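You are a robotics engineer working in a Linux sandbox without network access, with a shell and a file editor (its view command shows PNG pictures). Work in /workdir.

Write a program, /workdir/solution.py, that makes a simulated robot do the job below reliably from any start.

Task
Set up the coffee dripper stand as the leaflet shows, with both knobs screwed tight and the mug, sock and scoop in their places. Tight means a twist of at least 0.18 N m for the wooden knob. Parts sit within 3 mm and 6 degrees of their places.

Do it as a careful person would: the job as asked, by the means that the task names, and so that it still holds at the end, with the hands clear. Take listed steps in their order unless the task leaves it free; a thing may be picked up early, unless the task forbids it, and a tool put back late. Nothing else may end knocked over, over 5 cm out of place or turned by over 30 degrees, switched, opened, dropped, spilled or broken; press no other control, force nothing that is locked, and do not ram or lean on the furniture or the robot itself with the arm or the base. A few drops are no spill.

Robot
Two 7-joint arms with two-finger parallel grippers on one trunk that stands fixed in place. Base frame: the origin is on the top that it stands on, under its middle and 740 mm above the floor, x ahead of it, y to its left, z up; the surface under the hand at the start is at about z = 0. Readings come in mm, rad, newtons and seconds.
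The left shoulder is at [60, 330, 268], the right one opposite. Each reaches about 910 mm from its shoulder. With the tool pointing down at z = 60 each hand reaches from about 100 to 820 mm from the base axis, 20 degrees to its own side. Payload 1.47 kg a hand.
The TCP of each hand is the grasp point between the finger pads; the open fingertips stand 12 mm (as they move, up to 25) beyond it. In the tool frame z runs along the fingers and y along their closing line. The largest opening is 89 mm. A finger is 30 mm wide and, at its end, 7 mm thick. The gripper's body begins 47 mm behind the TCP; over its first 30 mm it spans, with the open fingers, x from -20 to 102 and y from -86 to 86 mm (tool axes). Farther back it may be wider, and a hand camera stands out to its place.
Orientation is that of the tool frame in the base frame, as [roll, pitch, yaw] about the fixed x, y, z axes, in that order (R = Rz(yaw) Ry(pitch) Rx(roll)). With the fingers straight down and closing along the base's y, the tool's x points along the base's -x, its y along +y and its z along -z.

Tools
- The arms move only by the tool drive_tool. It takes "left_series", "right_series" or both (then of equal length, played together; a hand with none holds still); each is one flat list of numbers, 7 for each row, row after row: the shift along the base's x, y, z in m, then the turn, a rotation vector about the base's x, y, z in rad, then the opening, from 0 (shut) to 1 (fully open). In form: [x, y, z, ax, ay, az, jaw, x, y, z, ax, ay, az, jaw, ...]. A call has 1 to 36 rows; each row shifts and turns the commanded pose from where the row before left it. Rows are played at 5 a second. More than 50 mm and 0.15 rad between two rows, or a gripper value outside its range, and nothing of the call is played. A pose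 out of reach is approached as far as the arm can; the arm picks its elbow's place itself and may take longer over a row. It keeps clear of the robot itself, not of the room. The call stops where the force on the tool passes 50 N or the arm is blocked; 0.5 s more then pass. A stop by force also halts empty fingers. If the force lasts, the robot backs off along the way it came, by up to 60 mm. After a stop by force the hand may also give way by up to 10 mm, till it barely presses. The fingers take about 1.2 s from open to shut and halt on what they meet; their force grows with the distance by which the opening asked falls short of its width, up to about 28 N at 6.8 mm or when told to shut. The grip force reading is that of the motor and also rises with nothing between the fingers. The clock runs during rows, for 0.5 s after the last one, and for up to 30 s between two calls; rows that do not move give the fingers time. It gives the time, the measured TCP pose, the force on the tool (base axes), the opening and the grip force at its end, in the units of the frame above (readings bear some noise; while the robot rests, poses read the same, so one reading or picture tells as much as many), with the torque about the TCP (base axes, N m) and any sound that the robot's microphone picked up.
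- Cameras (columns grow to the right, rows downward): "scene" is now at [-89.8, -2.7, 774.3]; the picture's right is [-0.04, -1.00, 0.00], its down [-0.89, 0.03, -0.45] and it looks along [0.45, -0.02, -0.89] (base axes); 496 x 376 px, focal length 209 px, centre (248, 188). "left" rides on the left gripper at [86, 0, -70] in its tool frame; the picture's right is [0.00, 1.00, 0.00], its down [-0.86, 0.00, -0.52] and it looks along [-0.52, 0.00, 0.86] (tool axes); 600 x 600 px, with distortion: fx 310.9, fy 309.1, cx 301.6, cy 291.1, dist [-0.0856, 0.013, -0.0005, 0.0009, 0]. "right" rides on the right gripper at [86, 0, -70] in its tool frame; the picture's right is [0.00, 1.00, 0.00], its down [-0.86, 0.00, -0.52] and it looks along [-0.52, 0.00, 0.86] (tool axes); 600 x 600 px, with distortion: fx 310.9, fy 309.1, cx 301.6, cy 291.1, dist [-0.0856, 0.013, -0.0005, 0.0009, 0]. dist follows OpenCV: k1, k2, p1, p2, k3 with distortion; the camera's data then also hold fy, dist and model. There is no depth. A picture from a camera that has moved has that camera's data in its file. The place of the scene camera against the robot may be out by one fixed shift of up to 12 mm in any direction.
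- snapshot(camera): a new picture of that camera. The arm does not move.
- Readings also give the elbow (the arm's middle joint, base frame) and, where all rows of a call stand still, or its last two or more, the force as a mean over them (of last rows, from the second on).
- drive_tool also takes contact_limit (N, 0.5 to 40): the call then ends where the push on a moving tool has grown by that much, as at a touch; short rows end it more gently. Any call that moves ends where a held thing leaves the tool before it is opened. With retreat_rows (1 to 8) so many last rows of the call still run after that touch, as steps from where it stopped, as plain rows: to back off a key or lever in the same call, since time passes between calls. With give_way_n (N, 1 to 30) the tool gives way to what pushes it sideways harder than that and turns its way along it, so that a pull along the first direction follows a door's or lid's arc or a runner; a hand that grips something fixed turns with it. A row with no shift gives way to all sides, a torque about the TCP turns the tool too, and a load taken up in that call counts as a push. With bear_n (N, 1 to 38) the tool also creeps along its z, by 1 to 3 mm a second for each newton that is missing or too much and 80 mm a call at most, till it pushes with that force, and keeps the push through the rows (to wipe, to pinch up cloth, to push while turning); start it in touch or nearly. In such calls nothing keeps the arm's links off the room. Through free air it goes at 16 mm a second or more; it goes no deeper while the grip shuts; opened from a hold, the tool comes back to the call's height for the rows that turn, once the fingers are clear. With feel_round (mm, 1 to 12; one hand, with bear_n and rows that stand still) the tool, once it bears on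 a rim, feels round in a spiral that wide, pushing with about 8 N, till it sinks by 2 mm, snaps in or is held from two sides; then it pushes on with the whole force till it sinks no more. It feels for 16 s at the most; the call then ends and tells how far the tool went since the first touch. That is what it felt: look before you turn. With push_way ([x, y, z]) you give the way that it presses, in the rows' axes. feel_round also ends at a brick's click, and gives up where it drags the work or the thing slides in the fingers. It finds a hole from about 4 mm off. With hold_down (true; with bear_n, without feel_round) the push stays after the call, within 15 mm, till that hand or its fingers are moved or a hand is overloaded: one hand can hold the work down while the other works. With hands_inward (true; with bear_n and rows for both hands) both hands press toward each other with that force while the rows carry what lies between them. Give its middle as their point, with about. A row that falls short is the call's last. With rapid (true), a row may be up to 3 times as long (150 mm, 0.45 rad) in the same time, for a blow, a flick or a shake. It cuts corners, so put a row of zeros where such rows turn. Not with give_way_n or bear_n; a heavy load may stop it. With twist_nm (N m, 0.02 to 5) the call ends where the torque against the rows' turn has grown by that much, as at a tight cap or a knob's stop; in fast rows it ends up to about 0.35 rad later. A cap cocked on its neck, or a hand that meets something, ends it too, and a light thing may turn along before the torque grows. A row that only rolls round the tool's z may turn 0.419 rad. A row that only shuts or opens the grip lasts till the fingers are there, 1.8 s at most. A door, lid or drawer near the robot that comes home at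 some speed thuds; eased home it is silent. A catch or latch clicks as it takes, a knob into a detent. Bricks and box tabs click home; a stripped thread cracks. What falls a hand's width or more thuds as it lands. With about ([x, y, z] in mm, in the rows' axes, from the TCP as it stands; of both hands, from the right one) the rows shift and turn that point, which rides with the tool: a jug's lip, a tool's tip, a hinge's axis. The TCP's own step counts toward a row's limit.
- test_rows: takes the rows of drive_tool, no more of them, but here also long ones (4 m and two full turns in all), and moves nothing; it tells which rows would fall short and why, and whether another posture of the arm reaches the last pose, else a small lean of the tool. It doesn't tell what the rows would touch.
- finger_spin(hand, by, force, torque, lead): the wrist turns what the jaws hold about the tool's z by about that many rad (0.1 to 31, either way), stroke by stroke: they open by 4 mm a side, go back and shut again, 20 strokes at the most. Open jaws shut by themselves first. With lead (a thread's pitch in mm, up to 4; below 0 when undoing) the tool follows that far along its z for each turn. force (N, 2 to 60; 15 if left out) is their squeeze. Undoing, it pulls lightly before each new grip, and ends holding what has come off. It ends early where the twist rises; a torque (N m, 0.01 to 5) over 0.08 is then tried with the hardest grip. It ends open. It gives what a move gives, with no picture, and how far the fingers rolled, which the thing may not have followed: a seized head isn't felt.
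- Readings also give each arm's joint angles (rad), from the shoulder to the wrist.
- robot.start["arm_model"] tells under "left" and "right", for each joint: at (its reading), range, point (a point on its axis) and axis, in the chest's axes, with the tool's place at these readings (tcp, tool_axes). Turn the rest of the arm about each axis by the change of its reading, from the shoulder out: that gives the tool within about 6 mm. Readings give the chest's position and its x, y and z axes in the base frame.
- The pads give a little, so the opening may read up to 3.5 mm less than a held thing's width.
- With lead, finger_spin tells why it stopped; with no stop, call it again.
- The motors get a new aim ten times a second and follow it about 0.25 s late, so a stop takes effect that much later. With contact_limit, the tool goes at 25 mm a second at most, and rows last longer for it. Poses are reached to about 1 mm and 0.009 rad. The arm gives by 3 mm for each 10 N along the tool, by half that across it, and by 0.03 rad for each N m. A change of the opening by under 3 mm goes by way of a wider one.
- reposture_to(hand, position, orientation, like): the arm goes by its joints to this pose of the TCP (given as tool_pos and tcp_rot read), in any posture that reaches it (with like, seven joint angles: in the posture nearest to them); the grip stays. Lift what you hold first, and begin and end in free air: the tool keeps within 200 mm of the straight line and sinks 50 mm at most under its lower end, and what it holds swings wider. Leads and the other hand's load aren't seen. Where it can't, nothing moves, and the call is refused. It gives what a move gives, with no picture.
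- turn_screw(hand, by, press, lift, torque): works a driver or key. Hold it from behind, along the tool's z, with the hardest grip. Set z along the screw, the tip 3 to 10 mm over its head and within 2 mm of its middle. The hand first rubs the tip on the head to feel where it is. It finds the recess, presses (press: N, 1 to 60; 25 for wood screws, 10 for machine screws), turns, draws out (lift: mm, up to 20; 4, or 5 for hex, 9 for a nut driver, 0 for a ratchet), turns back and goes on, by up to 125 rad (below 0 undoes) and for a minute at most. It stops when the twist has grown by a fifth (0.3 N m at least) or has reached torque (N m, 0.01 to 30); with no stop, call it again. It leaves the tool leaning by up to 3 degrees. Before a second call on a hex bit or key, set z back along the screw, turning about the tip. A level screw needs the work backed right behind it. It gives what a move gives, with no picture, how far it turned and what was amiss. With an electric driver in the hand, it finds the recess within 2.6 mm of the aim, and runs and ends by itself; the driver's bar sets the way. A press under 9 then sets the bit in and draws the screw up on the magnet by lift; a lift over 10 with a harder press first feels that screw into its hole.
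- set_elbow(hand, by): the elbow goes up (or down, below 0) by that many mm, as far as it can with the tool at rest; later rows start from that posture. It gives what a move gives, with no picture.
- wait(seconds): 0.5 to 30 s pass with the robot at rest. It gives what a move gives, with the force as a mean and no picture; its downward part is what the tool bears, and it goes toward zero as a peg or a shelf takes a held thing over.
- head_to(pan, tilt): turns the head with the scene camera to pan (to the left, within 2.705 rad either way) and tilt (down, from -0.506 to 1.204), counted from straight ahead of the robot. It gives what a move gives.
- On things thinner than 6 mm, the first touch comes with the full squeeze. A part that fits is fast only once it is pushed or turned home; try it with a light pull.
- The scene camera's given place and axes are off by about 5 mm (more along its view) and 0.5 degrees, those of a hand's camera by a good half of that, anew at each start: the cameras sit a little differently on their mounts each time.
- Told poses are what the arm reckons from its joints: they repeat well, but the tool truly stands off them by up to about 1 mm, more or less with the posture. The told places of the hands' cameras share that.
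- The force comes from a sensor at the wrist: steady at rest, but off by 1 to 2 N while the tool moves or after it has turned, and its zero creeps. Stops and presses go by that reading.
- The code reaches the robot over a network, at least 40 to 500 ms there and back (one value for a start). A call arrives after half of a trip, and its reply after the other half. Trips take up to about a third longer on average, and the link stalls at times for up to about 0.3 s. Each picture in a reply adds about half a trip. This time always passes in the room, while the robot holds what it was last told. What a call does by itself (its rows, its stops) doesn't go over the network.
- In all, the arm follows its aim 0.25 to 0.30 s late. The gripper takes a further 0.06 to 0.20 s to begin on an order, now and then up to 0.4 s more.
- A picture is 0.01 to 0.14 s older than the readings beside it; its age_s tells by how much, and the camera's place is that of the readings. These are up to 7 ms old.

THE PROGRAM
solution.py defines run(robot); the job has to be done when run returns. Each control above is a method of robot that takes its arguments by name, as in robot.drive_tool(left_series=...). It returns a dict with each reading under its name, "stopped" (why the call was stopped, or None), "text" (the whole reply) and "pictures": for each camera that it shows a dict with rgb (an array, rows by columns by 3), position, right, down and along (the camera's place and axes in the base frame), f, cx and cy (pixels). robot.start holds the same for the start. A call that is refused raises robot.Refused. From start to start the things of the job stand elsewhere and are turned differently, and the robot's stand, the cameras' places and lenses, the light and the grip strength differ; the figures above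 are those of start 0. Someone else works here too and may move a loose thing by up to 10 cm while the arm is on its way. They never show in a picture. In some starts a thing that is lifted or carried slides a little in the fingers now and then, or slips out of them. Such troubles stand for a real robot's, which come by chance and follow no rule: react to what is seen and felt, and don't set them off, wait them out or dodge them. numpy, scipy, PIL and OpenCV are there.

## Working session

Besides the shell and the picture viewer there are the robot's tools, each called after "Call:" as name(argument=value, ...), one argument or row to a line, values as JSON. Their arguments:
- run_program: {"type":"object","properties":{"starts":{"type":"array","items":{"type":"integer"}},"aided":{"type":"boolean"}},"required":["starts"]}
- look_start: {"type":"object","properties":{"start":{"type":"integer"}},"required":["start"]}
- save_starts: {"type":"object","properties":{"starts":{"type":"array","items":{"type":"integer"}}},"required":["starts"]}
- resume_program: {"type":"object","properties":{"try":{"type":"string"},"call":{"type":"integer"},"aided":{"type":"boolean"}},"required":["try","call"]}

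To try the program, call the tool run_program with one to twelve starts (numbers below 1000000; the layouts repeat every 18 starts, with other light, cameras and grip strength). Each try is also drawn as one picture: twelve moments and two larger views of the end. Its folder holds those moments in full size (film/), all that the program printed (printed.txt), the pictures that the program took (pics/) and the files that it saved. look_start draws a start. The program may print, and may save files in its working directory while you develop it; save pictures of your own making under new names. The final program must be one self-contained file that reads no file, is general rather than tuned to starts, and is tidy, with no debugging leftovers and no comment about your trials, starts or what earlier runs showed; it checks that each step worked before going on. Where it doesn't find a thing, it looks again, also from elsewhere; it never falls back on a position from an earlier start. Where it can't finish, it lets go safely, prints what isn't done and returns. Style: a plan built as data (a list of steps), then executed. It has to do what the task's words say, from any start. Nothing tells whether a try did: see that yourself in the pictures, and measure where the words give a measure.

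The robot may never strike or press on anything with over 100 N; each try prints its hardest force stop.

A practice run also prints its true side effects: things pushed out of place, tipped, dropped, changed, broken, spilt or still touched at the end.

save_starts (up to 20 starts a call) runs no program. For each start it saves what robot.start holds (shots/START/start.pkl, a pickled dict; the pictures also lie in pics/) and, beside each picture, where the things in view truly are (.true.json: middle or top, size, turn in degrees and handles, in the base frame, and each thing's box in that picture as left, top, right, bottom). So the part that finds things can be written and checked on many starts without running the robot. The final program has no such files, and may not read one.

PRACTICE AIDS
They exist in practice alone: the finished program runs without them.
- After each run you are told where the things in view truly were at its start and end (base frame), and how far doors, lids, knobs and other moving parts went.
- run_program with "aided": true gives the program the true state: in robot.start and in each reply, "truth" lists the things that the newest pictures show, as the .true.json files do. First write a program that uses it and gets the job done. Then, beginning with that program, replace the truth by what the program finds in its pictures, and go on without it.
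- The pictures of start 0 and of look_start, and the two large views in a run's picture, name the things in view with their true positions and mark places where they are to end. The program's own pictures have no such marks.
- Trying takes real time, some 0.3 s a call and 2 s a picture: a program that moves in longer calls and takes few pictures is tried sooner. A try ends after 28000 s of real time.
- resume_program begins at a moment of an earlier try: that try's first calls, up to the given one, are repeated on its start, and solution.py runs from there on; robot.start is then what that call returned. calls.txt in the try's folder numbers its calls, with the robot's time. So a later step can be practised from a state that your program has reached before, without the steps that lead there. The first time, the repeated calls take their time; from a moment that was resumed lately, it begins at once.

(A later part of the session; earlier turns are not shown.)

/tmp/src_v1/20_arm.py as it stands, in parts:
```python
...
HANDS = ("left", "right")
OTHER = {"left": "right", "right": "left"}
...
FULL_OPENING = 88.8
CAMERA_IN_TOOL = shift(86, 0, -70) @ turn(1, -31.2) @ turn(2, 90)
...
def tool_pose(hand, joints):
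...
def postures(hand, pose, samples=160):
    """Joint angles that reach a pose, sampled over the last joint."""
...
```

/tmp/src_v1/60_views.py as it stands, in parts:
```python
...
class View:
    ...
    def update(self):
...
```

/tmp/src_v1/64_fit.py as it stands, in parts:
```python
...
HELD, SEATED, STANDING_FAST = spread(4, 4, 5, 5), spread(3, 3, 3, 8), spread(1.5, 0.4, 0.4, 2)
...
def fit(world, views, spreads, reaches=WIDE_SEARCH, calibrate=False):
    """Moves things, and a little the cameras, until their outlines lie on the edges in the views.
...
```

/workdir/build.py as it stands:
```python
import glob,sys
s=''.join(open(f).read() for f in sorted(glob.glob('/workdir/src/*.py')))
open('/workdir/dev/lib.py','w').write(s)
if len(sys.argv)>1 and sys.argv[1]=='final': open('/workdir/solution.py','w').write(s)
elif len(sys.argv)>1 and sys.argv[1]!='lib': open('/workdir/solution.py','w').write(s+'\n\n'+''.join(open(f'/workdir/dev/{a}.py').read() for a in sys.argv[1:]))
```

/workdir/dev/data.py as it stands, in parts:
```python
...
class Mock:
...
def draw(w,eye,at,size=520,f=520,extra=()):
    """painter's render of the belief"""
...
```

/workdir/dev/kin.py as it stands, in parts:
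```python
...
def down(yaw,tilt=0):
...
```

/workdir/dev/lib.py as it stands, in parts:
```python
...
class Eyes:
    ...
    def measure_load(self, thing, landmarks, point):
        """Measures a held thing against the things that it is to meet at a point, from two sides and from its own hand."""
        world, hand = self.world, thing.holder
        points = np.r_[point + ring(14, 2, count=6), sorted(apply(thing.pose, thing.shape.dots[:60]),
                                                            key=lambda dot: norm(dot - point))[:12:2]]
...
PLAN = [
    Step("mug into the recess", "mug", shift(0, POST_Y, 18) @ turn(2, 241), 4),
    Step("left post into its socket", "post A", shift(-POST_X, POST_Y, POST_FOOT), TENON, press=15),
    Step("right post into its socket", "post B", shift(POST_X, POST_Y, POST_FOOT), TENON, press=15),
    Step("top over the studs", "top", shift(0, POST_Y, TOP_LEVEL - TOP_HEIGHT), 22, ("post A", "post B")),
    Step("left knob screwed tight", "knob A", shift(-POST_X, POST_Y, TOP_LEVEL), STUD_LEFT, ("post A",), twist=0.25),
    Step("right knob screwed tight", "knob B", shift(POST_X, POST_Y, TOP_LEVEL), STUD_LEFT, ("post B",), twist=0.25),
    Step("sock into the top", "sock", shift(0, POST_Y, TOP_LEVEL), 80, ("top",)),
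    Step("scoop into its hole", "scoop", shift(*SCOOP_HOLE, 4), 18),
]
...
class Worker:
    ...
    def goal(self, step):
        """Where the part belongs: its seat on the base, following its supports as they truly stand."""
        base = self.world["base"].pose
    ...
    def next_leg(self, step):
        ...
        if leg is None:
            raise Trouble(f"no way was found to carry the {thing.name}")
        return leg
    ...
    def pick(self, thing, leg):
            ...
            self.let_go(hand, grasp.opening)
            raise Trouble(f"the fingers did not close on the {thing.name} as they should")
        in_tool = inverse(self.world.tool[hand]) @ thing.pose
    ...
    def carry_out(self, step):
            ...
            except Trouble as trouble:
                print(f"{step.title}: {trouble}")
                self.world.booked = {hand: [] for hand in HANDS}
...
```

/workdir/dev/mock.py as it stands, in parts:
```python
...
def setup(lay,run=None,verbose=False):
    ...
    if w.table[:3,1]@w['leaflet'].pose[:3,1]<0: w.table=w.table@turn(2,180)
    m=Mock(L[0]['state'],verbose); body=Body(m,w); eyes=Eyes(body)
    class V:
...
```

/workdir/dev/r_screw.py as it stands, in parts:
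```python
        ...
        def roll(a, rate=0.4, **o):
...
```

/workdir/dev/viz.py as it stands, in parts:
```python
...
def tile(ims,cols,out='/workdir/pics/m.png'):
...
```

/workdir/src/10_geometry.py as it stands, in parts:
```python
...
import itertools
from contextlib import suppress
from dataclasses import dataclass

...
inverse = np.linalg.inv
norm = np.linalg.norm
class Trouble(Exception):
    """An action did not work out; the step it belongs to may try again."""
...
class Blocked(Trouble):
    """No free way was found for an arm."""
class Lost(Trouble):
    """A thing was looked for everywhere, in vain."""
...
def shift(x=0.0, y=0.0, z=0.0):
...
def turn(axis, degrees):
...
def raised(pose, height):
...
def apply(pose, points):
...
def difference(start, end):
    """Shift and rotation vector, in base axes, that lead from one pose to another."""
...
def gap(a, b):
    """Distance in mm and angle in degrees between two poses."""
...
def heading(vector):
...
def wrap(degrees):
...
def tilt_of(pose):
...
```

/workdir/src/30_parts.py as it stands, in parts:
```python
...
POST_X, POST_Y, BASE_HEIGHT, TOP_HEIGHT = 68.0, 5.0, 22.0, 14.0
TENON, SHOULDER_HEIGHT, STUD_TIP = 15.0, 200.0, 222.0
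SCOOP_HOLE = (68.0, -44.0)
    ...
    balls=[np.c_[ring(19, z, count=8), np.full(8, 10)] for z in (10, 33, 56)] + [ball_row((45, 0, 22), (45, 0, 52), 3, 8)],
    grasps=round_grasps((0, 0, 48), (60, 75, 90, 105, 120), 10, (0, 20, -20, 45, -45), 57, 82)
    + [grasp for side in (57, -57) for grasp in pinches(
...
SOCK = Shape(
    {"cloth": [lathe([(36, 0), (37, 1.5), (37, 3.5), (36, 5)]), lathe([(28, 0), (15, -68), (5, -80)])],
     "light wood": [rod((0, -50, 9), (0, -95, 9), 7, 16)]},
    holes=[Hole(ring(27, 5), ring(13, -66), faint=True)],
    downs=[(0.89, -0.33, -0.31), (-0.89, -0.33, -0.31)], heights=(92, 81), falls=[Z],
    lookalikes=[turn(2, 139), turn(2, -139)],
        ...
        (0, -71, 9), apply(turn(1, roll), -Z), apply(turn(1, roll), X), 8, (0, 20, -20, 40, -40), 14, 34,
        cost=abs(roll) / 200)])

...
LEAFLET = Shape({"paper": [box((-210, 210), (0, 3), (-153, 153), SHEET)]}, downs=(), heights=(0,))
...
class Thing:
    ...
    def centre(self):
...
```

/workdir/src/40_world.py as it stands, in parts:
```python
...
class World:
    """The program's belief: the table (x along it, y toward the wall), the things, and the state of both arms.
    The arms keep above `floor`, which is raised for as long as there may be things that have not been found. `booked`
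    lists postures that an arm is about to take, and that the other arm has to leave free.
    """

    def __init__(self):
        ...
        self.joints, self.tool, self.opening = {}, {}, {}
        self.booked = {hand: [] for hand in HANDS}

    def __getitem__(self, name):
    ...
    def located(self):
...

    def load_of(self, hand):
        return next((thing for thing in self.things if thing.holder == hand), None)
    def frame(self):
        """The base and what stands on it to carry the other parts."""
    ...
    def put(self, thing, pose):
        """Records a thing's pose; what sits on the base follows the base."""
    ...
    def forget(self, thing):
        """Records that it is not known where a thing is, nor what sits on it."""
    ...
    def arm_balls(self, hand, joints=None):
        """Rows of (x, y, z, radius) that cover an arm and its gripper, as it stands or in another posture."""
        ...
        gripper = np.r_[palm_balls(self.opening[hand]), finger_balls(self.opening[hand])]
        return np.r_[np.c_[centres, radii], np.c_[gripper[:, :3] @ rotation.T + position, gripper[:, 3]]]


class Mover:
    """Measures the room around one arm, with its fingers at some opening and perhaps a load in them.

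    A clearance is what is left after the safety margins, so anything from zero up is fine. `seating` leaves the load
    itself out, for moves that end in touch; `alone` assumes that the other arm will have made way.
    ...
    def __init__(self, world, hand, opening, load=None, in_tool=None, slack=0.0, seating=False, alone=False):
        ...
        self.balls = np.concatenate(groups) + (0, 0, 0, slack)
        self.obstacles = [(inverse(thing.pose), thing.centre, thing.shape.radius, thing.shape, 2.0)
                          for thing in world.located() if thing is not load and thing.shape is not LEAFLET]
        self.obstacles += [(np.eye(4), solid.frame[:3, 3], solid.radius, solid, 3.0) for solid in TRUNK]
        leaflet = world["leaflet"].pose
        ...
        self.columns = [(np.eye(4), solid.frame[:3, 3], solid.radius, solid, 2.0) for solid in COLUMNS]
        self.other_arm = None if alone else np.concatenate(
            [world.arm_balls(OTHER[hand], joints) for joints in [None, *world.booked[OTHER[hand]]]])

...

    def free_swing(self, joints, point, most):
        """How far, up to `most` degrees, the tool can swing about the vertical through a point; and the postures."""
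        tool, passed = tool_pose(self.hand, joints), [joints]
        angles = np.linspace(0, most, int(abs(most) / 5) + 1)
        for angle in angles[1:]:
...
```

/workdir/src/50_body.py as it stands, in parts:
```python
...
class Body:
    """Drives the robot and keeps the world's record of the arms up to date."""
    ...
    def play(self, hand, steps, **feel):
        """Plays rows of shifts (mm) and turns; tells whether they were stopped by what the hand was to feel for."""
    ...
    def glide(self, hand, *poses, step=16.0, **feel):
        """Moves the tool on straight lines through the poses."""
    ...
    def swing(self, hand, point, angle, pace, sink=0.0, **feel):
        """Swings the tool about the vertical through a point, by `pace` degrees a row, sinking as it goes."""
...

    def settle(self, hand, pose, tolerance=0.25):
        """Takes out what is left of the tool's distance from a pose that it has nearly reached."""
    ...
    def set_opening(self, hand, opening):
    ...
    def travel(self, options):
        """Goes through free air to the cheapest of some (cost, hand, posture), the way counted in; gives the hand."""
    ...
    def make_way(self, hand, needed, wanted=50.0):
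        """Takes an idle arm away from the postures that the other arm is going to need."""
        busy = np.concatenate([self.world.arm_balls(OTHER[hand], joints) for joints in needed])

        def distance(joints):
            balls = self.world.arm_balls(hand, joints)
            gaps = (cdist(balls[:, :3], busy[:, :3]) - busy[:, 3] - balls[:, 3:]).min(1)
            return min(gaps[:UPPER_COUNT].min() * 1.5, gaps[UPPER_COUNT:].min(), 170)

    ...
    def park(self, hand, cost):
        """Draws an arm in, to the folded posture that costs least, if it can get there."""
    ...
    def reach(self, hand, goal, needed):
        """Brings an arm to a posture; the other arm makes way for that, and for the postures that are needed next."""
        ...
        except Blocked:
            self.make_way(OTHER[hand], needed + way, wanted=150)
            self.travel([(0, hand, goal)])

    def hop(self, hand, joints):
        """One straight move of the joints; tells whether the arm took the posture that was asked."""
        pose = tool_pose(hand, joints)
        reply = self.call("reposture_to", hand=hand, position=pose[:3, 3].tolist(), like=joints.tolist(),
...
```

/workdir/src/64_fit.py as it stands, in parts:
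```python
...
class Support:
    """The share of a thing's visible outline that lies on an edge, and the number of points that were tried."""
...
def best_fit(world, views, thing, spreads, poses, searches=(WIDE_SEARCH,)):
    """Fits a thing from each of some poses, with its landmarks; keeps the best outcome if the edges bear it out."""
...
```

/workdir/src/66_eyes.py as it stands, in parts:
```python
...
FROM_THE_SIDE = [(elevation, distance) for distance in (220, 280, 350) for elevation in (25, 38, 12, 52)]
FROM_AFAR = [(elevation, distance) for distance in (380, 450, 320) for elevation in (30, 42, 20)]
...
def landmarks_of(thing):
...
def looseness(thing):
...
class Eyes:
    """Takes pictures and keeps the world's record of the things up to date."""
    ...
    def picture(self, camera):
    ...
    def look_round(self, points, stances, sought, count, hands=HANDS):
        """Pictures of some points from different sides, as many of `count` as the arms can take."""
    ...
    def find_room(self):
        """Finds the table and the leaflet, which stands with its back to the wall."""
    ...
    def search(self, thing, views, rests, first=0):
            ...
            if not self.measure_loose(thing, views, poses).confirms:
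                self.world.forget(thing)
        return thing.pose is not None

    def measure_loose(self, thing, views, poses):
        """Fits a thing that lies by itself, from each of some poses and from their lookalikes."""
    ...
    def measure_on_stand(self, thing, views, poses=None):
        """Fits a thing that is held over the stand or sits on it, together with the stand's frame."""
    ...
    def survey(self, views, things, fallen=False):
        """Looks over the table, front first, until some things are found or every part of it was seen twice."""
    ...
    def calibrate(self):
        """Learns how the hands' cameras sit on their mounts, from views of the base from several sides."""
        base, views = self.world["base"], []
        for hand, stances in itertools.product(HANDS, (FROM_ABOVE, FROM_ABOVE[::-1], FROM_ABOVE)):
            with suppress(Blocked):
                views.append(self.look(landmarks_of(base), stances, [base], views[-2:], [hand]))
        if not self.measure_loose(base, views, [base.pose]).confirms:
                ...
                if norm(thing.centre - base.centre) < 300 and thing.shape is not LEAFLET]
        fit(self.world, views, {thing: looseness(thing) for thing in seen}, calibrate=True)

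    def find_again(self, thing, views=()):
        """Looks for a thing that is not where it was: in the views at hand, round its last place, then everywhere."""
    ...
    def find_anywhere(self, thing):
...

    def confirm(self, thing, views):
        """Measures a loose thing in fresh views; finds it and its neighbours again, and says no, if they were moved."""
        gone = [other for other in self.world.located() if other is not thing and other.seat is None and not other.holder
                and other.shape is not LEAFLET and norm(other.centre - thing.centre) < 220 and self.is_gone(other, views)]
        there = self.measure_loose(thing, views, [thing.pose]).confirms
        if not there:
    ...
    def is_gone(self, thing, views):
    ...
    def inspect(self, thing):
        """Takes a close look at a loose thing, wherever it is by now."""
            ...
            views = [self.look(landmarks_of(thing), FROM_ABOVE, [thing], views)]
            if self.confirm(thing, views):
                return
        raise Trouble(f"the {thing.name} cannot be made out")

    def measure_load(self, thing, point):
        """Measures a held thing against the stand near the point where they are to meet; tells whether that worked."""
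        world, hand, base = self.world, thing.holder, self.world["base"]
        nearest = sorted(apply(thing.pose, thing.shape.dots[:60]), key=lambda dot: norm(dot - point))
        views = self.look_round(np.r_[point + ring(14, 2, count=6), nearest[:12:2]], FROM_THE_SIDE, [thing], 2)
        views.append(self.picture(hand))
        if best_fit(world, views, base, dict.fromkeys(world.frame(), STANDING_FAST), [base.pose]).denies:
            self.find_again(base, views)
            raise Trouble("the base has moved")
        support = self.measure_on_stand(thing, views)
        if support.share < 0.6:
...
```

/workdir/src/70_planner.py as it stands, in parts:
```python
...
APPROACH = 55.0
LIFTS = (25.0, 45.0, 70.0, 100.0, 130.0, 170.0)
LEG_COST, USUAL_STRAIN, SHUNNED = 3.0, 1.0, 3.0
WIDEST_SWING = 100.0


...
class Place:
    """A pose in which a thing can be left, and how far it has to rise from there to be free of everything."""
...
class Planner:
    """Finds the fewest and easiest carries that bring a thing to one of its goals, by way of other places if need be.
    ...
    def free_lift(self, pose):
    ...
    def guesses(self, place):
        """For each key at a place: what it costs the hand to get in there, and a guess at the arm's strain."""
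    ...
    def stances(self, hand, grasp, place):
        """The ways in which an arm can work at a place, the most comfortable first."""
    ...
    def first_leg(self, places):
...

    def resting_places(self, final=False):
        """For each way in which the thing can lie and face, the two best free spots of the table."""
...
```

View /workdir/runs/012_start8/film.png

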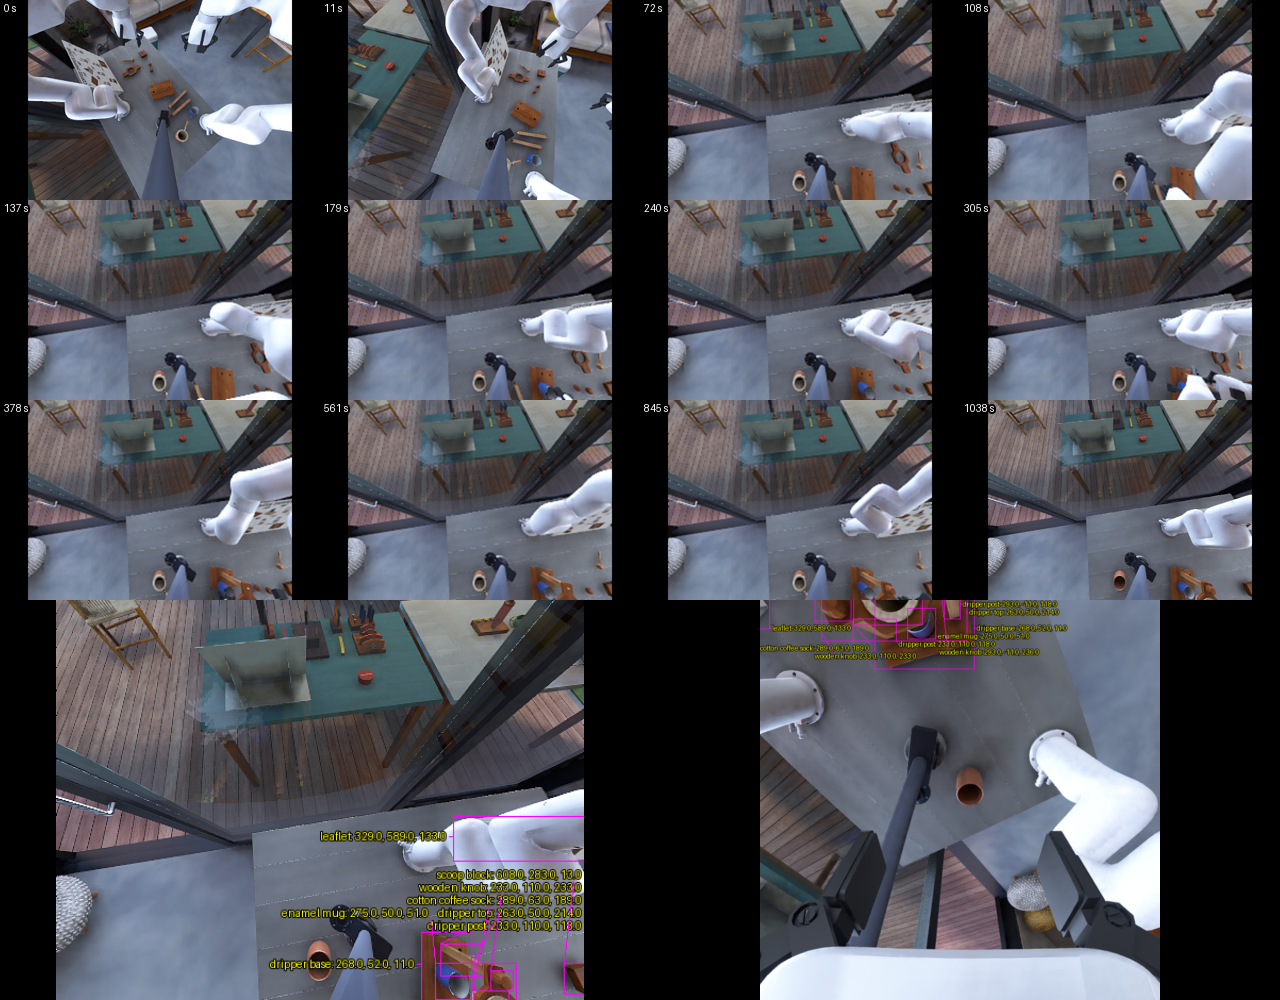

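```bash
cd /workdir; cat > src/80_work.py <<'EOF'


# ---------------------------------------------------------------------------------------------------------- the job

@dataclass(eq=False)
class Step:
    """One step of the leaflet. Steps of the same stage may be taken in either order.

    seat is the part's pose in the base's frame, and depth how far it goes into or over its supports. When it is lowered
    it has to touch down between the heights in `lands`. It is then pressed home with `press` N, or screwed down to a
    `twist` of so many N m. If it has a front, it may be put in up to `askew` degrees off and be turned in its seat.
    """
    stage: int
    title: str
    part: str
    seat: np.ndarray
    depth: float
    supports: tuple = ()
    lands: tuple = (-3.5, 2.3)
    press: float = 0.0
    twist: float = 0.0
    askew: int = 0


POST_FOOT = BASE_HEIGHT - TENON
TOP_LEVEL = POST_FOOT + SHOULDER_HEIGHT + TOP_HEIGHT
STUD_LEFT = STUD_TIP - SHOULDER_HEIGHT - TOP_HEIGHT

PLAN = [
    Step(1, "mug into the recess", "mug", shift(0, POST_Y, 18) @ turn(2, 241), 4, askew=60),
    Step(2, "left post into its socket", "post A", shift(-POST_X, POST_Y, POST_FOOT), TENON, press=15),
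    Step(2, "right post into its socket", "post B", shift(POST_X, POST_Y, POST_FOOT), TENON, press=15),
    Step(3, "top over the studs", "top", shift(0, POST_Y, TOP_LEVEL - TOP_HEIGHT), STUD_LEFT + TOP_HEIGHT,
         supports=("post A", "post B")),
    Step(4, "left knob screwed tight", "knob A", shift(-POST_X, POST_Y, TOP_LEVEL), STUD_LEFT, supports=("post A",),
         lands=(3.5, 7.0), twist=0.18),
    Step(4, "right knob screwed tight", "knob B", shift(POST_X, POST_Y, TOP_LEVEL), STUD_LEFT, supports=("post B",),
         lands=(3.5, 7.0), twist=0.18),
    Step(5, "sock into the top", "sock", shift(0, POST_Y, TOP_LEVEL), 80, supports=("top",), askew=45),
    Step(6, "scoop into its hole", "scoop", shift(*SCOOP_HOLE, 4), 18, askew=180),
]
SEATS = {step.part: step.seat for step in PLAN}

ATTEMPTS = 14
TOUCH = 4.0
NUDGES = [(0, 0), (1.1, 0), (-1.1, 0), (0, 1.1), (0, -1.1)]
FACING_TOLERANCE = 3.0
PITCH, FULL_STROKE, SNUG = 1.0, -200.0, 0.1
QUICK, STEADY, GENTLE = 20.0, 8.0, 1.7


class Hands:
    """Takes hold of things, puts them down and turns them. Keeps a list of tool poses at which that went wrong."""

    def __init__(self, body, eyes):
        self.body, self.eyes, self.world = body, eyes, body.world
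        self.shunned = []

    def planner(self, thing):
        return Planner(self.world, thing, self.shunned)

    @contextmanager
    def trying(self, hand, tool):
        try:
            yield
        except Trouble:
            self.shunned.append((hand, tool))
            raise

    def take_stance(self, thing, hand, grasp, place, sweep=0.0):
        """Brings a hand before a place, or over it if it is loaded, with the other arm clear of all that follows."""
        planner = self.planner(thing)
        place.lift = planner.free_lift(place.pose)
        if not thing.holder:
            self.body.set_opening(hand, min(self.body.jaw[hand] * FULL_OPENING, grasp.opening))
        for stance in itertools.islice(planner.stances(hand, grasp, place), 3):
            needed = [stance.backed, stance.lifted, *planner.free_swing(hand, grasp, place, stance.gripping, sweep)[1]]
            with suppress(Blocked):
                self.body.reach(hand, stance.lifted if thing.holder else stance.backed, needed)
                self.world.booked[hand] = needed
                return
        raise Blocked(f"the {hand} arm cannot get there with the {thing.name}")

    def approach(self, thing, hand, grasp, sweep=0.0):
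        """Brings the open fingers round a thing, and makes sure on the way that it is still there."""
        body, planned = self.body, thing.pose
        with self.trying(hand, planned @ grasp.pose):
            self.take_stance(thing, hand, grasp, Place(planned), sweep)
        body.set_opening(hand, grasp.opening)
        if not self.eyes.is_still_at(thing, planned, hand, 8):
            raise Trouble(f"the {thing.name} is not where it was")
        planned, tool = thing.pose, thing.pose @ grasp.pose
        body.glide(hand, tool @ shift(z=-40))
        body.settle(hand, tool @ shift(z=-40), 0.5)
        if body.glide(hand, tool, contact_limit=TOUCH):
            body.glide(hand, self.world.tool[hand] @ shift(z=-1.5))
        if not self.eyes.is_still_at(thing, planned, hand, 5):
            body.glide(hand, tool @ shift(z=-APPROACH), step=10)
            raise Trouble(f"the {thing.name} is not where it was")
        if gap(self.world.tool[hand], tool)[0] > 4.5:
            self.shunned.append((hand, tool))
            body.glide(hand, tool @ shift(z=-APPROACH), step=10)
            raise Trouble(f"the fingers met something on their way to the {thing.name}")

    def grip(self, thing, hand, grasp):
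        self.body.set_opening(hand, 0)
        if abs(self.world.opening[hand] - grasp.width) > 4.5:
            self.shunned.append((hand, self.world.tool[hand]))
            self.let_go(hand, grasp)
            raise Trouble(f"the fingers did not close on the {thing.name} as they should")

    def let_go(self, hand, grasp):
        load = self.world.load_of(hand)
        if load:
            load.holder = None
        self.body.set_opening(hand, grasp.opening)
        self.body.glide(hand, self.world.tool[hand] @ shift(z=-APPROACH), step=10)
        self.world.booked[hand] = []

    def pick(self, thing, leg):
        self.approach(thing, leg.hand, leg.grasp)
        self.grip(thing, leg.hand, leg.grasp)
        tool = self.world.tool[leg.hand]
        in_tool = inverse(tool) @ thing.pose
        thing.holder, thing.in_tool = leg.hand, shift(y=-apply(in_tool, leg.grasp.pose[:3, 3])[1]) @ in_tool
        self.body.glide(leg.hand, raised(tool, leg.start.lift), step=10)

    def bring_over(self, thing, leg, sweep=0.0):
        self.take_stance(thing, leg.hand, replace(leg.grasp, pose=inverse(thing.in_tool)), leg.end, sweep)

    def set_down(self, thing, leg):
        """Lays a held thing on a free spot of the table."""
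        tool = leg.end.pose @ inverse(thing.in_tool)
        with self.trying(leg.hand, tool):
            self.bring_over(thing, leg)
        self.body.glide(leg.hand, raised(tool, -15), step=4, contact_limit=TOUCH)
        thing.pose = leg.end.pose
        self.let_go(leg.hand, leg.grasp)

    def put_away(self, thing):
        """Gets a thing out of the hand: onto a free spot if there is a way to one, or else straight down."""
        hand, planner = thing.holder, self.planner(thing)
        leg = planner.first_leg(planner.resting_places(final=True))
        with suppress(Trouble):
            if leg:
                self.set_down(thing, leg)
        if thing.holder:
            lowest = apply(thing.pose, thing.shape.corners)[:, 2].min()
            self.body.glide(hand, raised(self.world.tool[hand], -lowest - 5), step=4, contact_limit=TOUCH)
            self.let_go(hand, planner.grasps[0])

    def lower(self, step, hand, tool):
        """Lowers a held part until it touches, trying a little to each side if it stands on a rim; says if it is in."""
        body = self.body
        for nudge in NUDGES:
            start = shift(*nudge, step.depth + 4) @ tool
            body.glide(hand, start)
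            body.settle(hand, start)
            touched = body.glide(hand, raised(start, -step.depth - 8), step=4, contact_limit=TOUCH)
            if touched and step.press and self.world.tool[hand][2, 3] - tool[2, 3] < step.depth - 5:
                body.play(hand, [np.zeros(6)] * 6, bear_n=step.press, push_way=[0, 0, -1])
                return True
            height = self.world.tool[hand][2, 3] - tool[2, 3]
            if not touched or height < step.lands[1]:
                return touched and height > step.lands[0]
            body.glide(hand, start, step=8)
        return False

    def free_arc(self, thing, hand, grasp, most):
        mover = Mover(self.world, hand, grasp.opening, thing, seating=True)
        return mover.free_swing(self.world.joints[hand], thing.pose[:3, 3], most)[0]

    def turn_in_seat(self, thing, angle):
        """Turns a seated part about its own axis, toward an angle, as far as one stroke gets."""
        hand, grasp = self.planner(thing).turning_key(angle)
        self.approach(thing, hand, grasp, angle)
        self.grip(thing, hand, grasp)
        before = self.world.tool[hand]
        self.body.swing(hand, thing.pose[:3, 3], self.free_arc(thing, hand, grasp, angle), STEADY, twist_nm=0.3)
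        self.world.put(thing, thing.pose @ turn(2, np.degrees(difference(before, self.world.tool[hand])[5])))
        self.let_go(hand, grasp)

    def screw_down(self, step, thing):
        """Turns a knob stroke by stroke until it is snug, then tightens it to well over the twist that is asked."""
        body, world, snug = self.body, self.world, 0
        hand, grasp = self.planner(thing).turning_key(FULL_STROKE)
        self.approach(thing, hand, grasp, FULL_STROKE)

        def stroke(work):
            """Grips, does some turning, lets loose and goes back; gives what the work gave."""
            arc, start = self.free_arc(thing, hand, grasp, FULL_STROKE), heading(world.tool[hand][:3, 0])
            if arc > -45:
                self.let_go(hand, grasp)
                raise Trouble(f"the {hand} arm has no room to turn the {thing.name}")
            self.grip(thing, hand, grasp)
            outcome = work(arc)
            turned = wrap(heading(world.tool[hand][:3, 0]) - start - arc / 2) + arc / 2
            body.set_opening(hand, grasp.opening)
            world.put(thing, raised(thing.pose, max(PITCH * turned / 360, -way_left())))
            body.roll(hand, -turned, QUICK)
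            body.settle(hand, thing.pose @ grasp.pose, 0.5)
            return outcome

        def way_left():
            return thing.seat[2, 3] - step.seat[2, 3]

        def run_down(arc):
            return body.roll(hand, arc, QUICK if way_left() > 2.5 else STEADY, twist_nm=SNUG)

        def tighten(arc):
            twist = step.twist + max(0.14 - 0.02 * snug, 0.04)
            return all(body.roll(hand, max(arc / 3, -30), GENTLE, twist_nm=twist) for _ in range(3))

        for _ in range(40):
            if stroke(run_down):
                snug += 1
                if stroke(tighten):
                    self.let_go(hand, grasp)
                    return
        self.let_go(hand, grasp)
        raise Trouble(f"the {thing.name} does not get tight")


class Worker:
    """Carries out the steps of the plan and keeps count of those that are done."""

    def __init__(self, robot):
        self.world = World()
        self.body = Body(robot, self.world)
        self.eyes = Eyes(self.body)
        self.hands = Hands(self.body, self.eyes)
        self.done, self.tight = set(), set()

    def persist(self, title, action):
        """Repeats an action, whatever went wrong in it, until it says that nothing is left to do."""
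        for _ in range(ATTEMPTS):
            self.world.booked = {hand: [] for hand in HANDS}
            try:
                if action():
                    return
            except Lost:
                raise
            except Trouble as trouble:
                print(f"{title}: {trouble}; trying again")
        raise Trouble(f"{title}: out of attempts")

    def get_bearings(self):
        self.eyes.survey(self.eyes.find_room(), [thing for thing in self.world.things if thing.shape is not LEAFLET])
        self.persist("measuring the base", self.eyes.calibrate)

    def goal(self, step):
        """Where the part belongs: its seat on the base, following its supports as they truly stand."""
        base = self.world["base"].pose
        if not step.supports:
            return base @ step.seat
        if any(self.world[name].seat is None for name in step.supports):
            raise Lost(f"what is to carry the {step.part} is no longer in its place")
        due = np.array([(*SEATS[name][:2, 3], TOP_LEVEL) for name in step.supports])
        true = np.array([apply(self.world[name].seat @ inverse(SEATS[name]), point) for name, point in zip(step.supports, due)])
        return base @ shift(*(true - due).mean(0)[:2]) @ step.seat @ turn(2, heading(true[-1] - true[0]))

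    def misfit(self, step):
        """How a part stands off its goal: sideways and upward in mm, tilted and turned in degrees."""
        off = inverse(self.goal(step)) @ self.world[step.part].pose
        return norm(off[:2, 3]), off[2, 3], tilt_of(off), heading(off[:3, 0])

    def sits(self, step):
        sideways, upward, tilt, _ = self.misfit(step)
        return sideways < 3 and upward < step.lands[1] + 0.7 and tilt < 5

    def next_leg(self, step, thing):
        """The first carry on the best way of a thing to the seat of a step, or None."""
        goal, planner = self.goal(step), self.hands.planner(thing)
        twins = [turn(2, yaw) for yaw in range(0, 360, 30)] if thing.shape.spins else thing.shape.twins
        places = [Place(goal @ twin, final=True) for twin in twins]
        places += [Place(goal @ turn(2, yaw), True, LEG_COST + abs(yaw) / 60)
                   for yaw in range(-step.askew, step.askew + 1, 15) if yaw]
        leg = planner.first_leg(places)
        if leg is None or leg.cost > 3.5 * LEG_COST:
            leg = planner.first_leg(places + planner.resting_places())
        return leg

    def easiest_order(self, steps):
        """Orders the steps of a stage, and shares out its like parts, so that the arms have the least trouble."""
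        parts, options = [self.world[step.part] for step in steps], []
        if len(steps) < 2 or any(part.seat is not None for part in parts):
            return steps
        for part in parts:
            self.persist(f"looking at the {part.name}", lambda: self.eyes.inspect(part))
        poses = [part.pose for part in parts]
        for order, shares in itertools.product(itertools.permutations(steps), itertools.permutations(parts)):
            cost = 0.0
            for step, part in zip(order, shares):
                leg = self.next_leg(step, part)
                cost += leg.cost if leg else 100
                part.pose = self.goal(step)
            options.append((cost, order, shares))
            for part, part.pose in zip(parts, poses):
                pass
        _, order, shares = min(options, key=lambda option: option[0])
        for step, part in zip(order, shares):
            part.name = step.part
        return order

    def carry_out(self, step):
        if step not in self.done:
            self.persist(step.title, lambda: self.advance(step))

    def advance(self, step):
        """Does the next thing that a step needs, and tells whether the step is done by that."""
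        thing = self.world[step.part]
        if thing.seat is None:
            self.carry(step, thing)
        elif step.twist and thing not in self.tight:
            self.hands.screw_down(step, thing)
            self.tight.add(thing)
        elif step.askew and abs(self.misfit(step)[3]) > FACING_TOLERANCE:
            self.hands.turn_in_seat(thing, -self.misfit(step)[3])
        if thing.seat is not None:
            self.check(step, [self.eyes.picture(hand) for hand in HANDS])
        return step in self.done

    def carry(self, step, thing):
        if not thing.holder:
            self.eyes.inspect(thing)
        leg = self.next_leg(step, thing)
        if leg is None:
            if thing.holder:
                self.hands.put_away(thing)
            raise Trouble(f"no way was found to carry the {thing.name}")
        if not thing.holder:
            self.hands.pick(thing, leg)
        if leg.end.final:
            self.fit_in(step, thing, leg)
        else:
            self.hands.set_down(thing, leg)

    def fit_in(self, step, thing, leg):
        """Measures a held part over its seat and puts it in; it is let go only once it is felt and seen to sit."""
        world, body, eyes, hands, hand = self.world, self.body, self.eyes, self.hands, leg.hand
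        twin, first_turn = inverse(self.goal(step)) @ leg.end.pose, -60.0 * bool(step.twist)
        with hands.trying(hand, leg.end.pose @ inverse(thing.in_tool)):
            hands.bring_over(thing, leg, first_turn)
            if not eyes.measure_load(thing, apply(self.goal(step), (0, 0, step.depth * (thing.shape is not SOCK)))):
                raise Trouble(f"the {thing.name} cannot be made out in the hand")
        tool = self.goal(step) @ twin @ inverse(thing.in_tool)
        distance, angle = gap(world.tool[hand], raised(tool, leg.end.lift))
        if distance > 8 or angle > 6:
            raise Trouble(f"the {thing.name} has shifted in the fingers")
        body.glide(hand, raised(tool, leg.end.lift))
        with hands.trying(hand, tool):
            if not (hands.lower(step, hand, tool) and eyes.sees_load(thing) and self.sits(step)):
                body.glide(hand, raised(world.tool[hand], tool[2, 3] + leg.end.lift - world.tool[hand][2, 3]), step=8)
                raise Trouble(f"the {thing.name} did not go in")
        if first_turn:
            arc = hands.free_arc(thing, hand, leg.grasp, first_turn)
            body.swing(hand, thing.pose[:3, 3], arc, STEADY, sink=0.8, twist_nm=SNUG)
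        thing.seat = inverse(world["base"].pose) @ thing.pose
        hands.let_go(hand, leg.grasp)

    def check(self, step, views):
        """Judges a seated part by some views, and by closer ones if there is any doubt, and records the verdict."""
        world, eyes, thing = self.world, self.eyes, self.world[step.part]
        self.done.discard(step)
        eyes.measure_frame(views)
        support = eyes.measure_on_stand(thing, views)
        if not (support.confirms and self.sits(step)) or thing in self.tight and self.misfit(step)[1] > 2:
            views = eyes.look_round(landmarks_of(thing), FROM_THE_SIDE, [thing], 2)
            eyes.measure_frame(views)
            turns = (0, 25, -25) if step.askew else (0,)
            support = eyes.measure_on_stand(thing, views, [thing.pose @ turn(2, yaw) for yaw in turns])
        if support.denies and eyes.is_gone(thing, views):
            self.tight.discard(thing)
            eyes.find_again(thing, views)
            raise Trouble(f"the {thing.name} did not stay in its place")
        if support.confirms and not self.sits(step) and not step.twist:
            thing.seat = None
            raise Trouble(f"the {thing.name} does not sit well")
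        _, upward, _, yaw = self.misfit(step)
        world.put(thing, self.goal(step) @ shift(z=max(upward, 0) * bool(step.twist)) @ turn(2, yaw))
        if upward > 2:
            self.tight.discard(thing)
        if (thing in self.tight or not step.twist) and (abs(yaw) <= FACING_TOLERANCE or not step.askew):
            self.done.add(step)

    def review(self):
        """Looks the whole stand over from several sides; tells whether every step still holds."""
        parts = [self.world[step.part] for step in PLAN]
        views = self.eyes.look_round(np.concatenate([landmarks_of(part)[:4] for part in parts]), FROM_AFAR, parts, 3)
        for step in PLAN:
            try:
                self.check(step, views)
            except Trouble as trouble:
                print(f"{step.title}: {trouble}")
        return len(self.done) == len(PLAN)

    def stand_back(self):
        """Puts down whatever is held and draws both arms away from the stand."""
        self.world.booked = {hand: [] for hand in HANDS}
        for thing in self.world.things:
            with suppress(Trouble):
                if thing.holder:
                    self.hands.put_away(thing)
        base = self.world["base"]
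        for hand in HANDS if base.pose is not None else ():
            with suppress(Trouble):
                self.body.park(hand, lambda joints: -min(norm(tool_pose(hand, joints)[:2, 3] - base.centre[:2]), 350) / 100)


def run(robot):
    worker = Worker(robot)
    try:
        worker.get_bearings()
        for _ in range(3):
            for _, steps in itertools.groupby(PLAN, key=lambda step: step.stage):
                for step in worker.easiest_order(list(steps)):
                    worker.carry_out(step)
            if worker.review():
                break
    except Trouble as trouble:
        print(f"Giving up: {trouble}")
    finally:
        worker.stand_back()
    undone = [step.title for step in PLAN if step not in worker.done]
    print("Not done: " + "; ".join(undone) if undone else "The dripper stand is set up.")
EOF
python3 - <<'EOF'
import re
def sub(f,a,b,n=1):
    s=open(f).read(); assert s.count(a)>=1,(f,a); assert n!=1 or s.count(a)==1,(f,a,s.count(a)); open(f,'w').write(s.replace(a,b))
P='/workdir/src/'
sub(P+'10_geometry.py','from contextlib import suppress\nfrom dataclasses import dataclass','from contextlib import contextmanager, suppress\nfrom dataclasses import dataclass, replace')
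sub(P+'80_work.py','''            for part, part.pose in zip(parts, poses):
                pass
''','''            for part, pose in zip(parts, poses):
                part.pose = pose
''')
# parts: turning grasps
sub(P+'30_parts.py','(0, 20, -20, 45, -45), 57, 82)','(0, 20, -20, 45, -45), 57, 82, for_turning=True)')
sub(P+'30_parts.py','''        cost=abs(roll) / 200)])''','''        cost=abs(roll) / 200, for_turning=True)])''')
# world: ghosts, arm gap
sub(P+'40_world.py','''    lists postures that an arm is about to take, and that the other arm has to leave free.
''','''    lists postures that an arm is about to take, and that the other arm has to leave free. While a thing is missing,
    the arms keep off the pose in which it was `last_seen`.
''')
sub(P+'40_world.py','''        self.booked = {hand: [] for hand in HANDS}
''','''        self.booked, self.last_seen = {hand: [] for hand in HANDS}, {}
''')
sub(P+'40_world.py','''        self.obstacles = [(inverse(thing.pose), thing.centre, thing.shape.radius, thing.shape, 2.0)
                          for thing in world.located() if thing is not load and thing.shape is not LEAFLET]
''','''        poses = {**world.last_seen, **world.poses()}
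        self.obstacles = [(inverse(pose), apply(pose, thing.shape.centre), thing.shape.radius, thing.shape, 2.0)
                          for thing, pose in poses.items() if thing is not load and thing.shape is not LEAFLET]
''')
sub(P+'40_world.py','''    def load_of(self, hand):''','''    def poses(self):
        return {thing: thing.pose for thing in self.located()}

    def load_of(self, hand):''')
sub(P+'40_world.py','''        return np.r_[np.c_[centres, radii], np.c_[gripper[:, :3] @ rotation.T + position, gripper[:, 3]]]
''','''        return np.r_[np.c_[centres, radii], np.c_[gripper[:, :3] @ rotation.T + position, gripper[:, 3]]]

    def arm_gaps(self, hand, joints, others):
        """How far each ball of an arm in some posture is from the other arm in any of some postures."""
        balls, busy = self.arm_balls(hand, joints), np.concatenate([self.arm_balls(OTHER[hand], other) for other in others])
        return (cdist(balls[:, :3], busy[:, :3]) - busy[:, 3] - balls[:, 3:]).min(1)
''')
sub(P+'40_world.py','''        angles = np.linspace(0, most, int(abs(most) / 5) + 1)''','''        angles = np.linspace(0, most, int(np.ceil(abs(most) / 7)) + 1)''')
sub(P+'50_body.py','''        busy = np.concatenate([self.world.arm_balls(OTHER[hand], joints) for joints in needed])

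        def distance(joints):
            balls = self.world.arm_balls(hand, joints)
            gaps = (cdist(balls[:, :3], busy[:, :3]) - busy[:, 3] - balls[:, 3:]).min(1)
            return''','''        busy = self.world.swept(OTHER[hand], needed)

        def distance(joints):
            gaps = ball_gaps(self.world.arm_balls(hand, joints), busy)
            return''')
sub(P+'40_world.py','''    def arm_gaps(self, hand, joints, others):
        """How far each ball of an arm in some posture is from the other arm in any of some postures."""
        balls, busy = self.arm_balls(hand, joints), np.concatenate([self.arm_balls(OTHER[hand], other) for other in others])
        return (cdist(balls[:, :3], busy[:, :3]) - busy[:, 3] - balls[:, 3:]).min(1)
''','''    def swept(self, hand, postures_):
        return np.concatenate([self.arm_balls(hand, joints) for joints in postures_])


def ball_gaps(balls, others):
    """How far each of some balls is from the nearest of the others."""
    return (cdist(balls[:, :3], others[:, :3]) - others[:, 3] - balls[:, 3:]).min(1)
'''.replace('postures_','path'))
sub(P+'40_world.py','''        self.other_arm = None if alone else np.concatenate(
            [world.arm_balls(OTHER[hand], joints) for joints in [None, *world.booked[OTHER[hand]]]])''','''        self.other_arm = None if alone else world.swept(OTHER[hand], [None, *world.booked[OTHER[hand]]])''')
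sub(P+'50_body.py','''            self.make_way(OTHER[hand], needed + way, wanted=150)
            self.travel([(0, hand, goal)])
''','''            self.make_way(OTHER[hand], needed + way, wanted=150)
            self.travel([(0, hand, goal)])
        self.make_way(OTHER[hand], needed, wanted=25)
        if ball_gaps(self.world.arm_balls(OTHER[hand]), self.world.swept(hand, needed)).min() < 10:
            raise Blocked("the arms are in each other's way")
''')
sub(P+'50_body.py','''    def settle(self''','''    def roll(self, hand, angle, pace, **feel):
        """Rolls a tool that points straight down."""
        count = int(abs(angle) / pace) + 1
        return self.play(hand, [np.r_[np.zeros(5), np.radians(angle) / count]] * count, **feel)

    def settle(self''')
# eyes
f=P+'66_eyes.py'
sub(f,'''        base, views = self.world["base"], []
        for hand, stances''','''        base, views = self.world["base"], []
        if base.pose is None:
            self.find_anywhere(base)
        for hand, stances''')
sub(f,'''        fit(self.world, views, {thing: looseness(thing) for thing in seen}, calibrate=True)
''','''        return fit(self.world, views, {thing: looseness(thing) for thing in seen}, calibrate=True)[base].confirms
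''')
sub(f,'''from views of the base from several sides."""''','''from views of the base; tells whether that worked."""''')
sub(f,'''        self.world.forget(thing)
        if views and''','''        self.world.last_seen.update(self.world.poses())
        self.world.forget(thing)
        if views and''')
sub(f,'''    def confirm(self, thing, views):
        """Measures a loose thing in fresh views; finds it and its neighbours again, and says no, if they were moved."""
        gone = [other for other in self.world.located() if other is not thing and other.seat is None and not other.holder
                and other.shape is not LEAFLET and norm(other.centre - thing.centre) < 220 and self.is_gone(other, views)]
''','''    def gone_near(self, thing, views):
        """The loose things near a thing that the views show to be no longer where they were."""
        return [other for other in self.world.located() if other is not thing and other.seat is None and not other.holder
                and other.shape is not LEAFLET and norm(other.centre - thing.centre) < 220 and self.is_gone(other, views)]

    def is_still_at(self, thing, pose, hand, tolerance):
        """Measures a thing anew with a hand's camera; says no if it has moved by more than so many mm or degrees."""
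        views = [self.picture(hand)]
        support = self.measure_loose(thing, views, [pose]) if thing.seat is None else self.measure_on_stand(thing, views)
        return not support.denies and max(gap(thing.pose, pose)) < tolerance

    def confirm(self, thing, views):
        """Measures a loose thing in fresh views; finds it and its neighbours again, and says no, if they were moved."""
        gone = self.gone_near(thing, views)
''')
sub(f,'''            if self.confirm(thing, views):
                return
''','''            if self.confirm(thing, views):
                return True
''')
sub(f,'''        world, hand, base = self.world, thing.holder, self.world["base"]
        nearest''','''        world, hand = self.world, thing.holder
        nearest''')
sub(f,'''        if best_fit(world, views, base, dict.fromkeys(world.frame(), STANDING_FAST), [base.pose]).denies:
            self.find_again(base, views)
            raise Trouble("the base has moved")
        support''','''        self.measure_frame(views)
        support''')
sub(f,'''    def measure_load(self''','''    def measure_frame(self, views):
        """Fits the base and what stands on it; if it is not there any more, it is found again."""
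        base = self.world["base"]
        support = best_fit(self.world, views, base, dict.fromkeys(self.world.frame(), STANDING_FAST), [base.pose])
        if support.denies and support.count > 120:
            self.find_again(base, views)
            raise Trouble("the base has moved")

    def sees_load(self, thing):
        """Measures a held thing against the stand from where the cameras are; says no if either is not there."""
        views = [self.picture(hand) for hand in HANDS]
        return not self.measure_on_stand(thing, views).denies and not self.is_gone(self.world["base"], views)

    def measure_load(self''')
# planner
f=P+'70_planner.py'
s=open(f).read()
a=s.index('    def free_swing(self'); b=s.index('    def resting_places')
s=s[:a]+'''    def free_swing(self, hand, grasp, place, joints, most):
        """How far a hand can turn the thing in a place about its own axis, and the postures on the way."""
        return self.mover(hand, grasp.opening).free_swing(joints, place.pose[:3, 3], most)

    def turning_key(self, angle):
        """The key that turns the thing, where it is, furthest toward an angle with the least strain."""
        place, options = Place(self.thing.pose, lift=LIFTS[0]), []
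        squeezes, strains = self.guesses(place)
        for key in np.argsort(squeezes + strains + self.key_costs):
            hand, grasp = self.keys[key]
            if grasp.for_turning and np.isfinite(squeezes[key] + strains[key]) and len(options) < 60:
                for stance in itertools.islice(self.stances(hand, grasp, place), 1):
                    arc = self.free_swing(hand, grasp, place, stance.gripping, angle)[0]
                    if arc:
                        options.append((squeezes[key] + stance.strain + self.key_costs[key] + 2 * angle / arc, key))
        if not options:
            raise Trouble(f"no hand can get at the {self.thing.name} to turn it")
        return self.keys[min(options)[1]]

'''+s[b:]
s=s.replace('WIDEST_SWING = 100.0\n','')
open(f,'w').write(s)
sub(P+'80_work.py','''        planner = self.planner(thing)
        place.lift = planner.free_lift(place.pose)
''','''        planner = self.planner(thing)
        place.lift = planner.free_lift(place.pose) if thing.seat is None else LIFTS[0]
''')
EOF
python3 build.py; cd dev; python3 -c "import lib"
```

```text
(no output)
```

```bash
cd /workdir; python3 - <<'EOF'
def sub(f,a,b,n=1):
    s=open(f).read(); assert s.count(a)==1,(f,a,s.count(a)); open(f,'w').write(s.replace(a,b))
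sub('src/66_eyes.py','''        support = self.measure_loose(thing, views, [pose]) if thing.seat is None else self.measure_on_stand(thing, views)
''','''        support = (best_fit(self.world, views, thing, {thing: looseness(thing)}, [pose]) if thing.seat is None
                   else self.measure_on_stand(thing, views))
''')
s=open('dev/mock.py').read()
a=s.index("    m=Mock(L[0]")
s=s[:a]+'''    m=Mock(L[0]['state'],verbose); wk=Worker(m); wk.world=w; wk.body=body=Body(m,w); wk.eyes=eyes=Eyes(body); wk.hands=hs=Hands(body,eyes)
    class V:
        def __init__(s,h): s.eye=(w.tool[h]@CAMERA_IN_TOOL)[:3,3]; s.camera=h; m.pics.append((h,s.eye))
    m.pics=[]; eyes.picture=V; eyes.is_gone=lambda t,v:False
    lib.fit=lambda w,v,s,*a,**k:{t:Support(1,100) for t in s}
    lib.best_fit=lambda *a,**k:Support(1,100)
    og=hs.grip
    def grip(t,h,g): m.width[h]=g.width; m.held=t; og(t,h,g)
    hs.grip=grip; so=body.set_opening
    def set_opening(h,o):
        if o>0: m.width[h]=0
        so(h,o)
    body.set_opening=set_opening
    def lower(step,h,tool): body.glide(h,raised(tool,6 if step.twist else 0)); return True
    hs.lower=lower; ro=body.roll
    def roll(h,a,p,**f):
        if f and m.held.seat[2,3]-TOP_LEVEL<0.01: return True
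        return ro(h,a,p,**f)
    body.roll=roll
    m.legs=[]; ca=hs.pick; ts=hs.turn_in_seat; sd=hs.screw_down
    hs.pick=lambda t,leg:(m.legs.append(leg.hand[0]),ca(t,leg))
    hs.turn_in_seat=lambda t,a:(m.legs.append('(%.0f)'%a),ts(t,a))
    hs.screw_down=lambda *a:(m.legs.append('s'),sd(*a))
    m.ims=[]
    if os.environ.get('DBG'):
        def init(self,*a):
            Exception.__init__(self,*a)
            if len(m.ims)<int(os.environ['DBG']):
                sys.stderr.write(str(a)+' '+' > '.join(f.name for f in traceback.extract_stack()[1:-1])+'\\n'); c=w['base'].centre; m.ims+=[draw(w,c+(0,0,1300),c,400,400),draw(w,c+(900,-300,600),c,400,400)]
                pickle.dump((w,m.q),open(f'/tmp/fail{lay}.pkl','wb'))
        Trouble.__init__=init
    return w,m,body,eyes,wk
if __name__=='__main__':
    import io,contextlib; IM=[]
    for lay in map(int,sys.argv[1:]):
        w,m,body,eyes,wk=setup(lay); t0=time.time(); out=[]
        missing=[t.name for t in w.things if t.pose is None]
        try:
            eyes.calibrate()
            for _,steps in itertools.groupby(PLAN,key=lambda s:s.stage):
                t=time.time(); steps=[s for s in steps if w[s.part].pose is not None]
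                for st in wk.easiest_order(steps):
                    b=io.StringIO(); n=len(m.hops); m.legs.clear()
                    try:
                        with contextlib.redirect_stdout(b): wk.carry_out(st)
                    finally:
                        tr=[l.split(': ',1)[1][:-14] for l in b.getvalue().split('\\n') if l.startswith(st.title)]
                        out.append(f"{st.part}:{''.join(m.legs)}/{len(m.hops)-n}h/{time.time()-t:.0f}s"+(str(len(tr))+str(sorted(set(tr))) if tr else '')); t=time.time()
            if not missing: wk.review()
            wk.stand_back()
        except (Trouble,AssertionError) as e: out.append('FAIL '+str(e)+' '+'>'.join(f.name for f in traceback.extract_tb(e.__traceback__)))
        print(lay,missing or '',' '.join(out),'| sim %.0f cpu %.0f'%(m.clock,time.time()-t0),flush=True); IM+=m.ims
    if IM: tile(IM,4)
'''
open('dev/mock.py','w').write(s)
EOF
python3 build.py; cd dev; export OMP_NUM_THREADS=1 OPENBLAS_NUM_THREADS=1; (timeout 560 python3 mock.py 0 1 2 3 > /tmp/m1.txt 2>&1 &) ; timeout 560 python3 mock.py 4 5 6 7 > /tmp/m2.txt 2>&1; sleep 5; cat /tmp/m1.txt /tmp/m2.txt
```

```text
4  mug:r/8h/4s post A:l/11h/11s post B:r/11h/15s top:l/13h/7s knob A:ls/12h/15s knob B:ls/12h/22s sock:l/12h/8s scoop:l(150)(82)(20)/35h/18s | sim 656 cpu 112
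5  mug:r/19h/34s post B:r/13h/41s post A:l/9h/5s top:r/17h/18s knob A:ls/10h/15s knob B:ls/26h/40s sock:l/15h/31s scoop:/14h/83s14['no way was found to carry the scoop'] FAIL scoop into its hole: out of attempts <module>>carry_out>persist | sim 686 cpu 284
6 ['beaker'] mug:l/17h/21s post B:l/11h/9s post A:l/16h/6s top:l/12h/15s knob A:ls/12h/9s knob B:rs/15h/8s sock:l/17h/6s scoop:l(120)/16h/9s | sim 652 cpu 96
```

```bash
cd /workdir; ps aux | grep -c "[m]ock.py"; echo m1; cat /tmp/m1.txt; echo m2; cat /tmp/m2.txt; ls -la src/80_work.py; free -m
```

```text
0
m1
m2
4  mug:r/8h/4s post A:l/11h/11s post B:r/11h/15s top:l/13h/7s knob A:ls/12h/15s knob B:ls/12h/22s sock:l/12h/8s scoop:l(150)(82)(20)/35h/18s | sim 656 cpu 112
5  mug:r/19h/34s post B:r/13h/41s post A:l/9h/5s top:r/17h/18s knob A:ls/10h/15s knob B:ls/26h/40s sock:l/15h/31s scoop:/14h/83s14['no way was found to carry the scoop'] FAIL scoop into its hole: out of attempts <module>>carry_out>persist | sim 686 cpu 284
6 ['beaker'] mug:l/17h/21s post B:l/11h/9s post A:l/16h/6s top:l/12h/15s knob A:ls/12h/9s knob B:rs/15h/8s sock:l/17h/6s scoop:l(120)/16h/9s | sim 652 cpu 96
-rw-r--r-- 1 agent agent 20588 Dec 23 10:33 src/80_work.py
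               total        used        free      shared  buff/cache   available
Mem:            3984         244        3835          13          58        3740
Swap:              0           0           0
```

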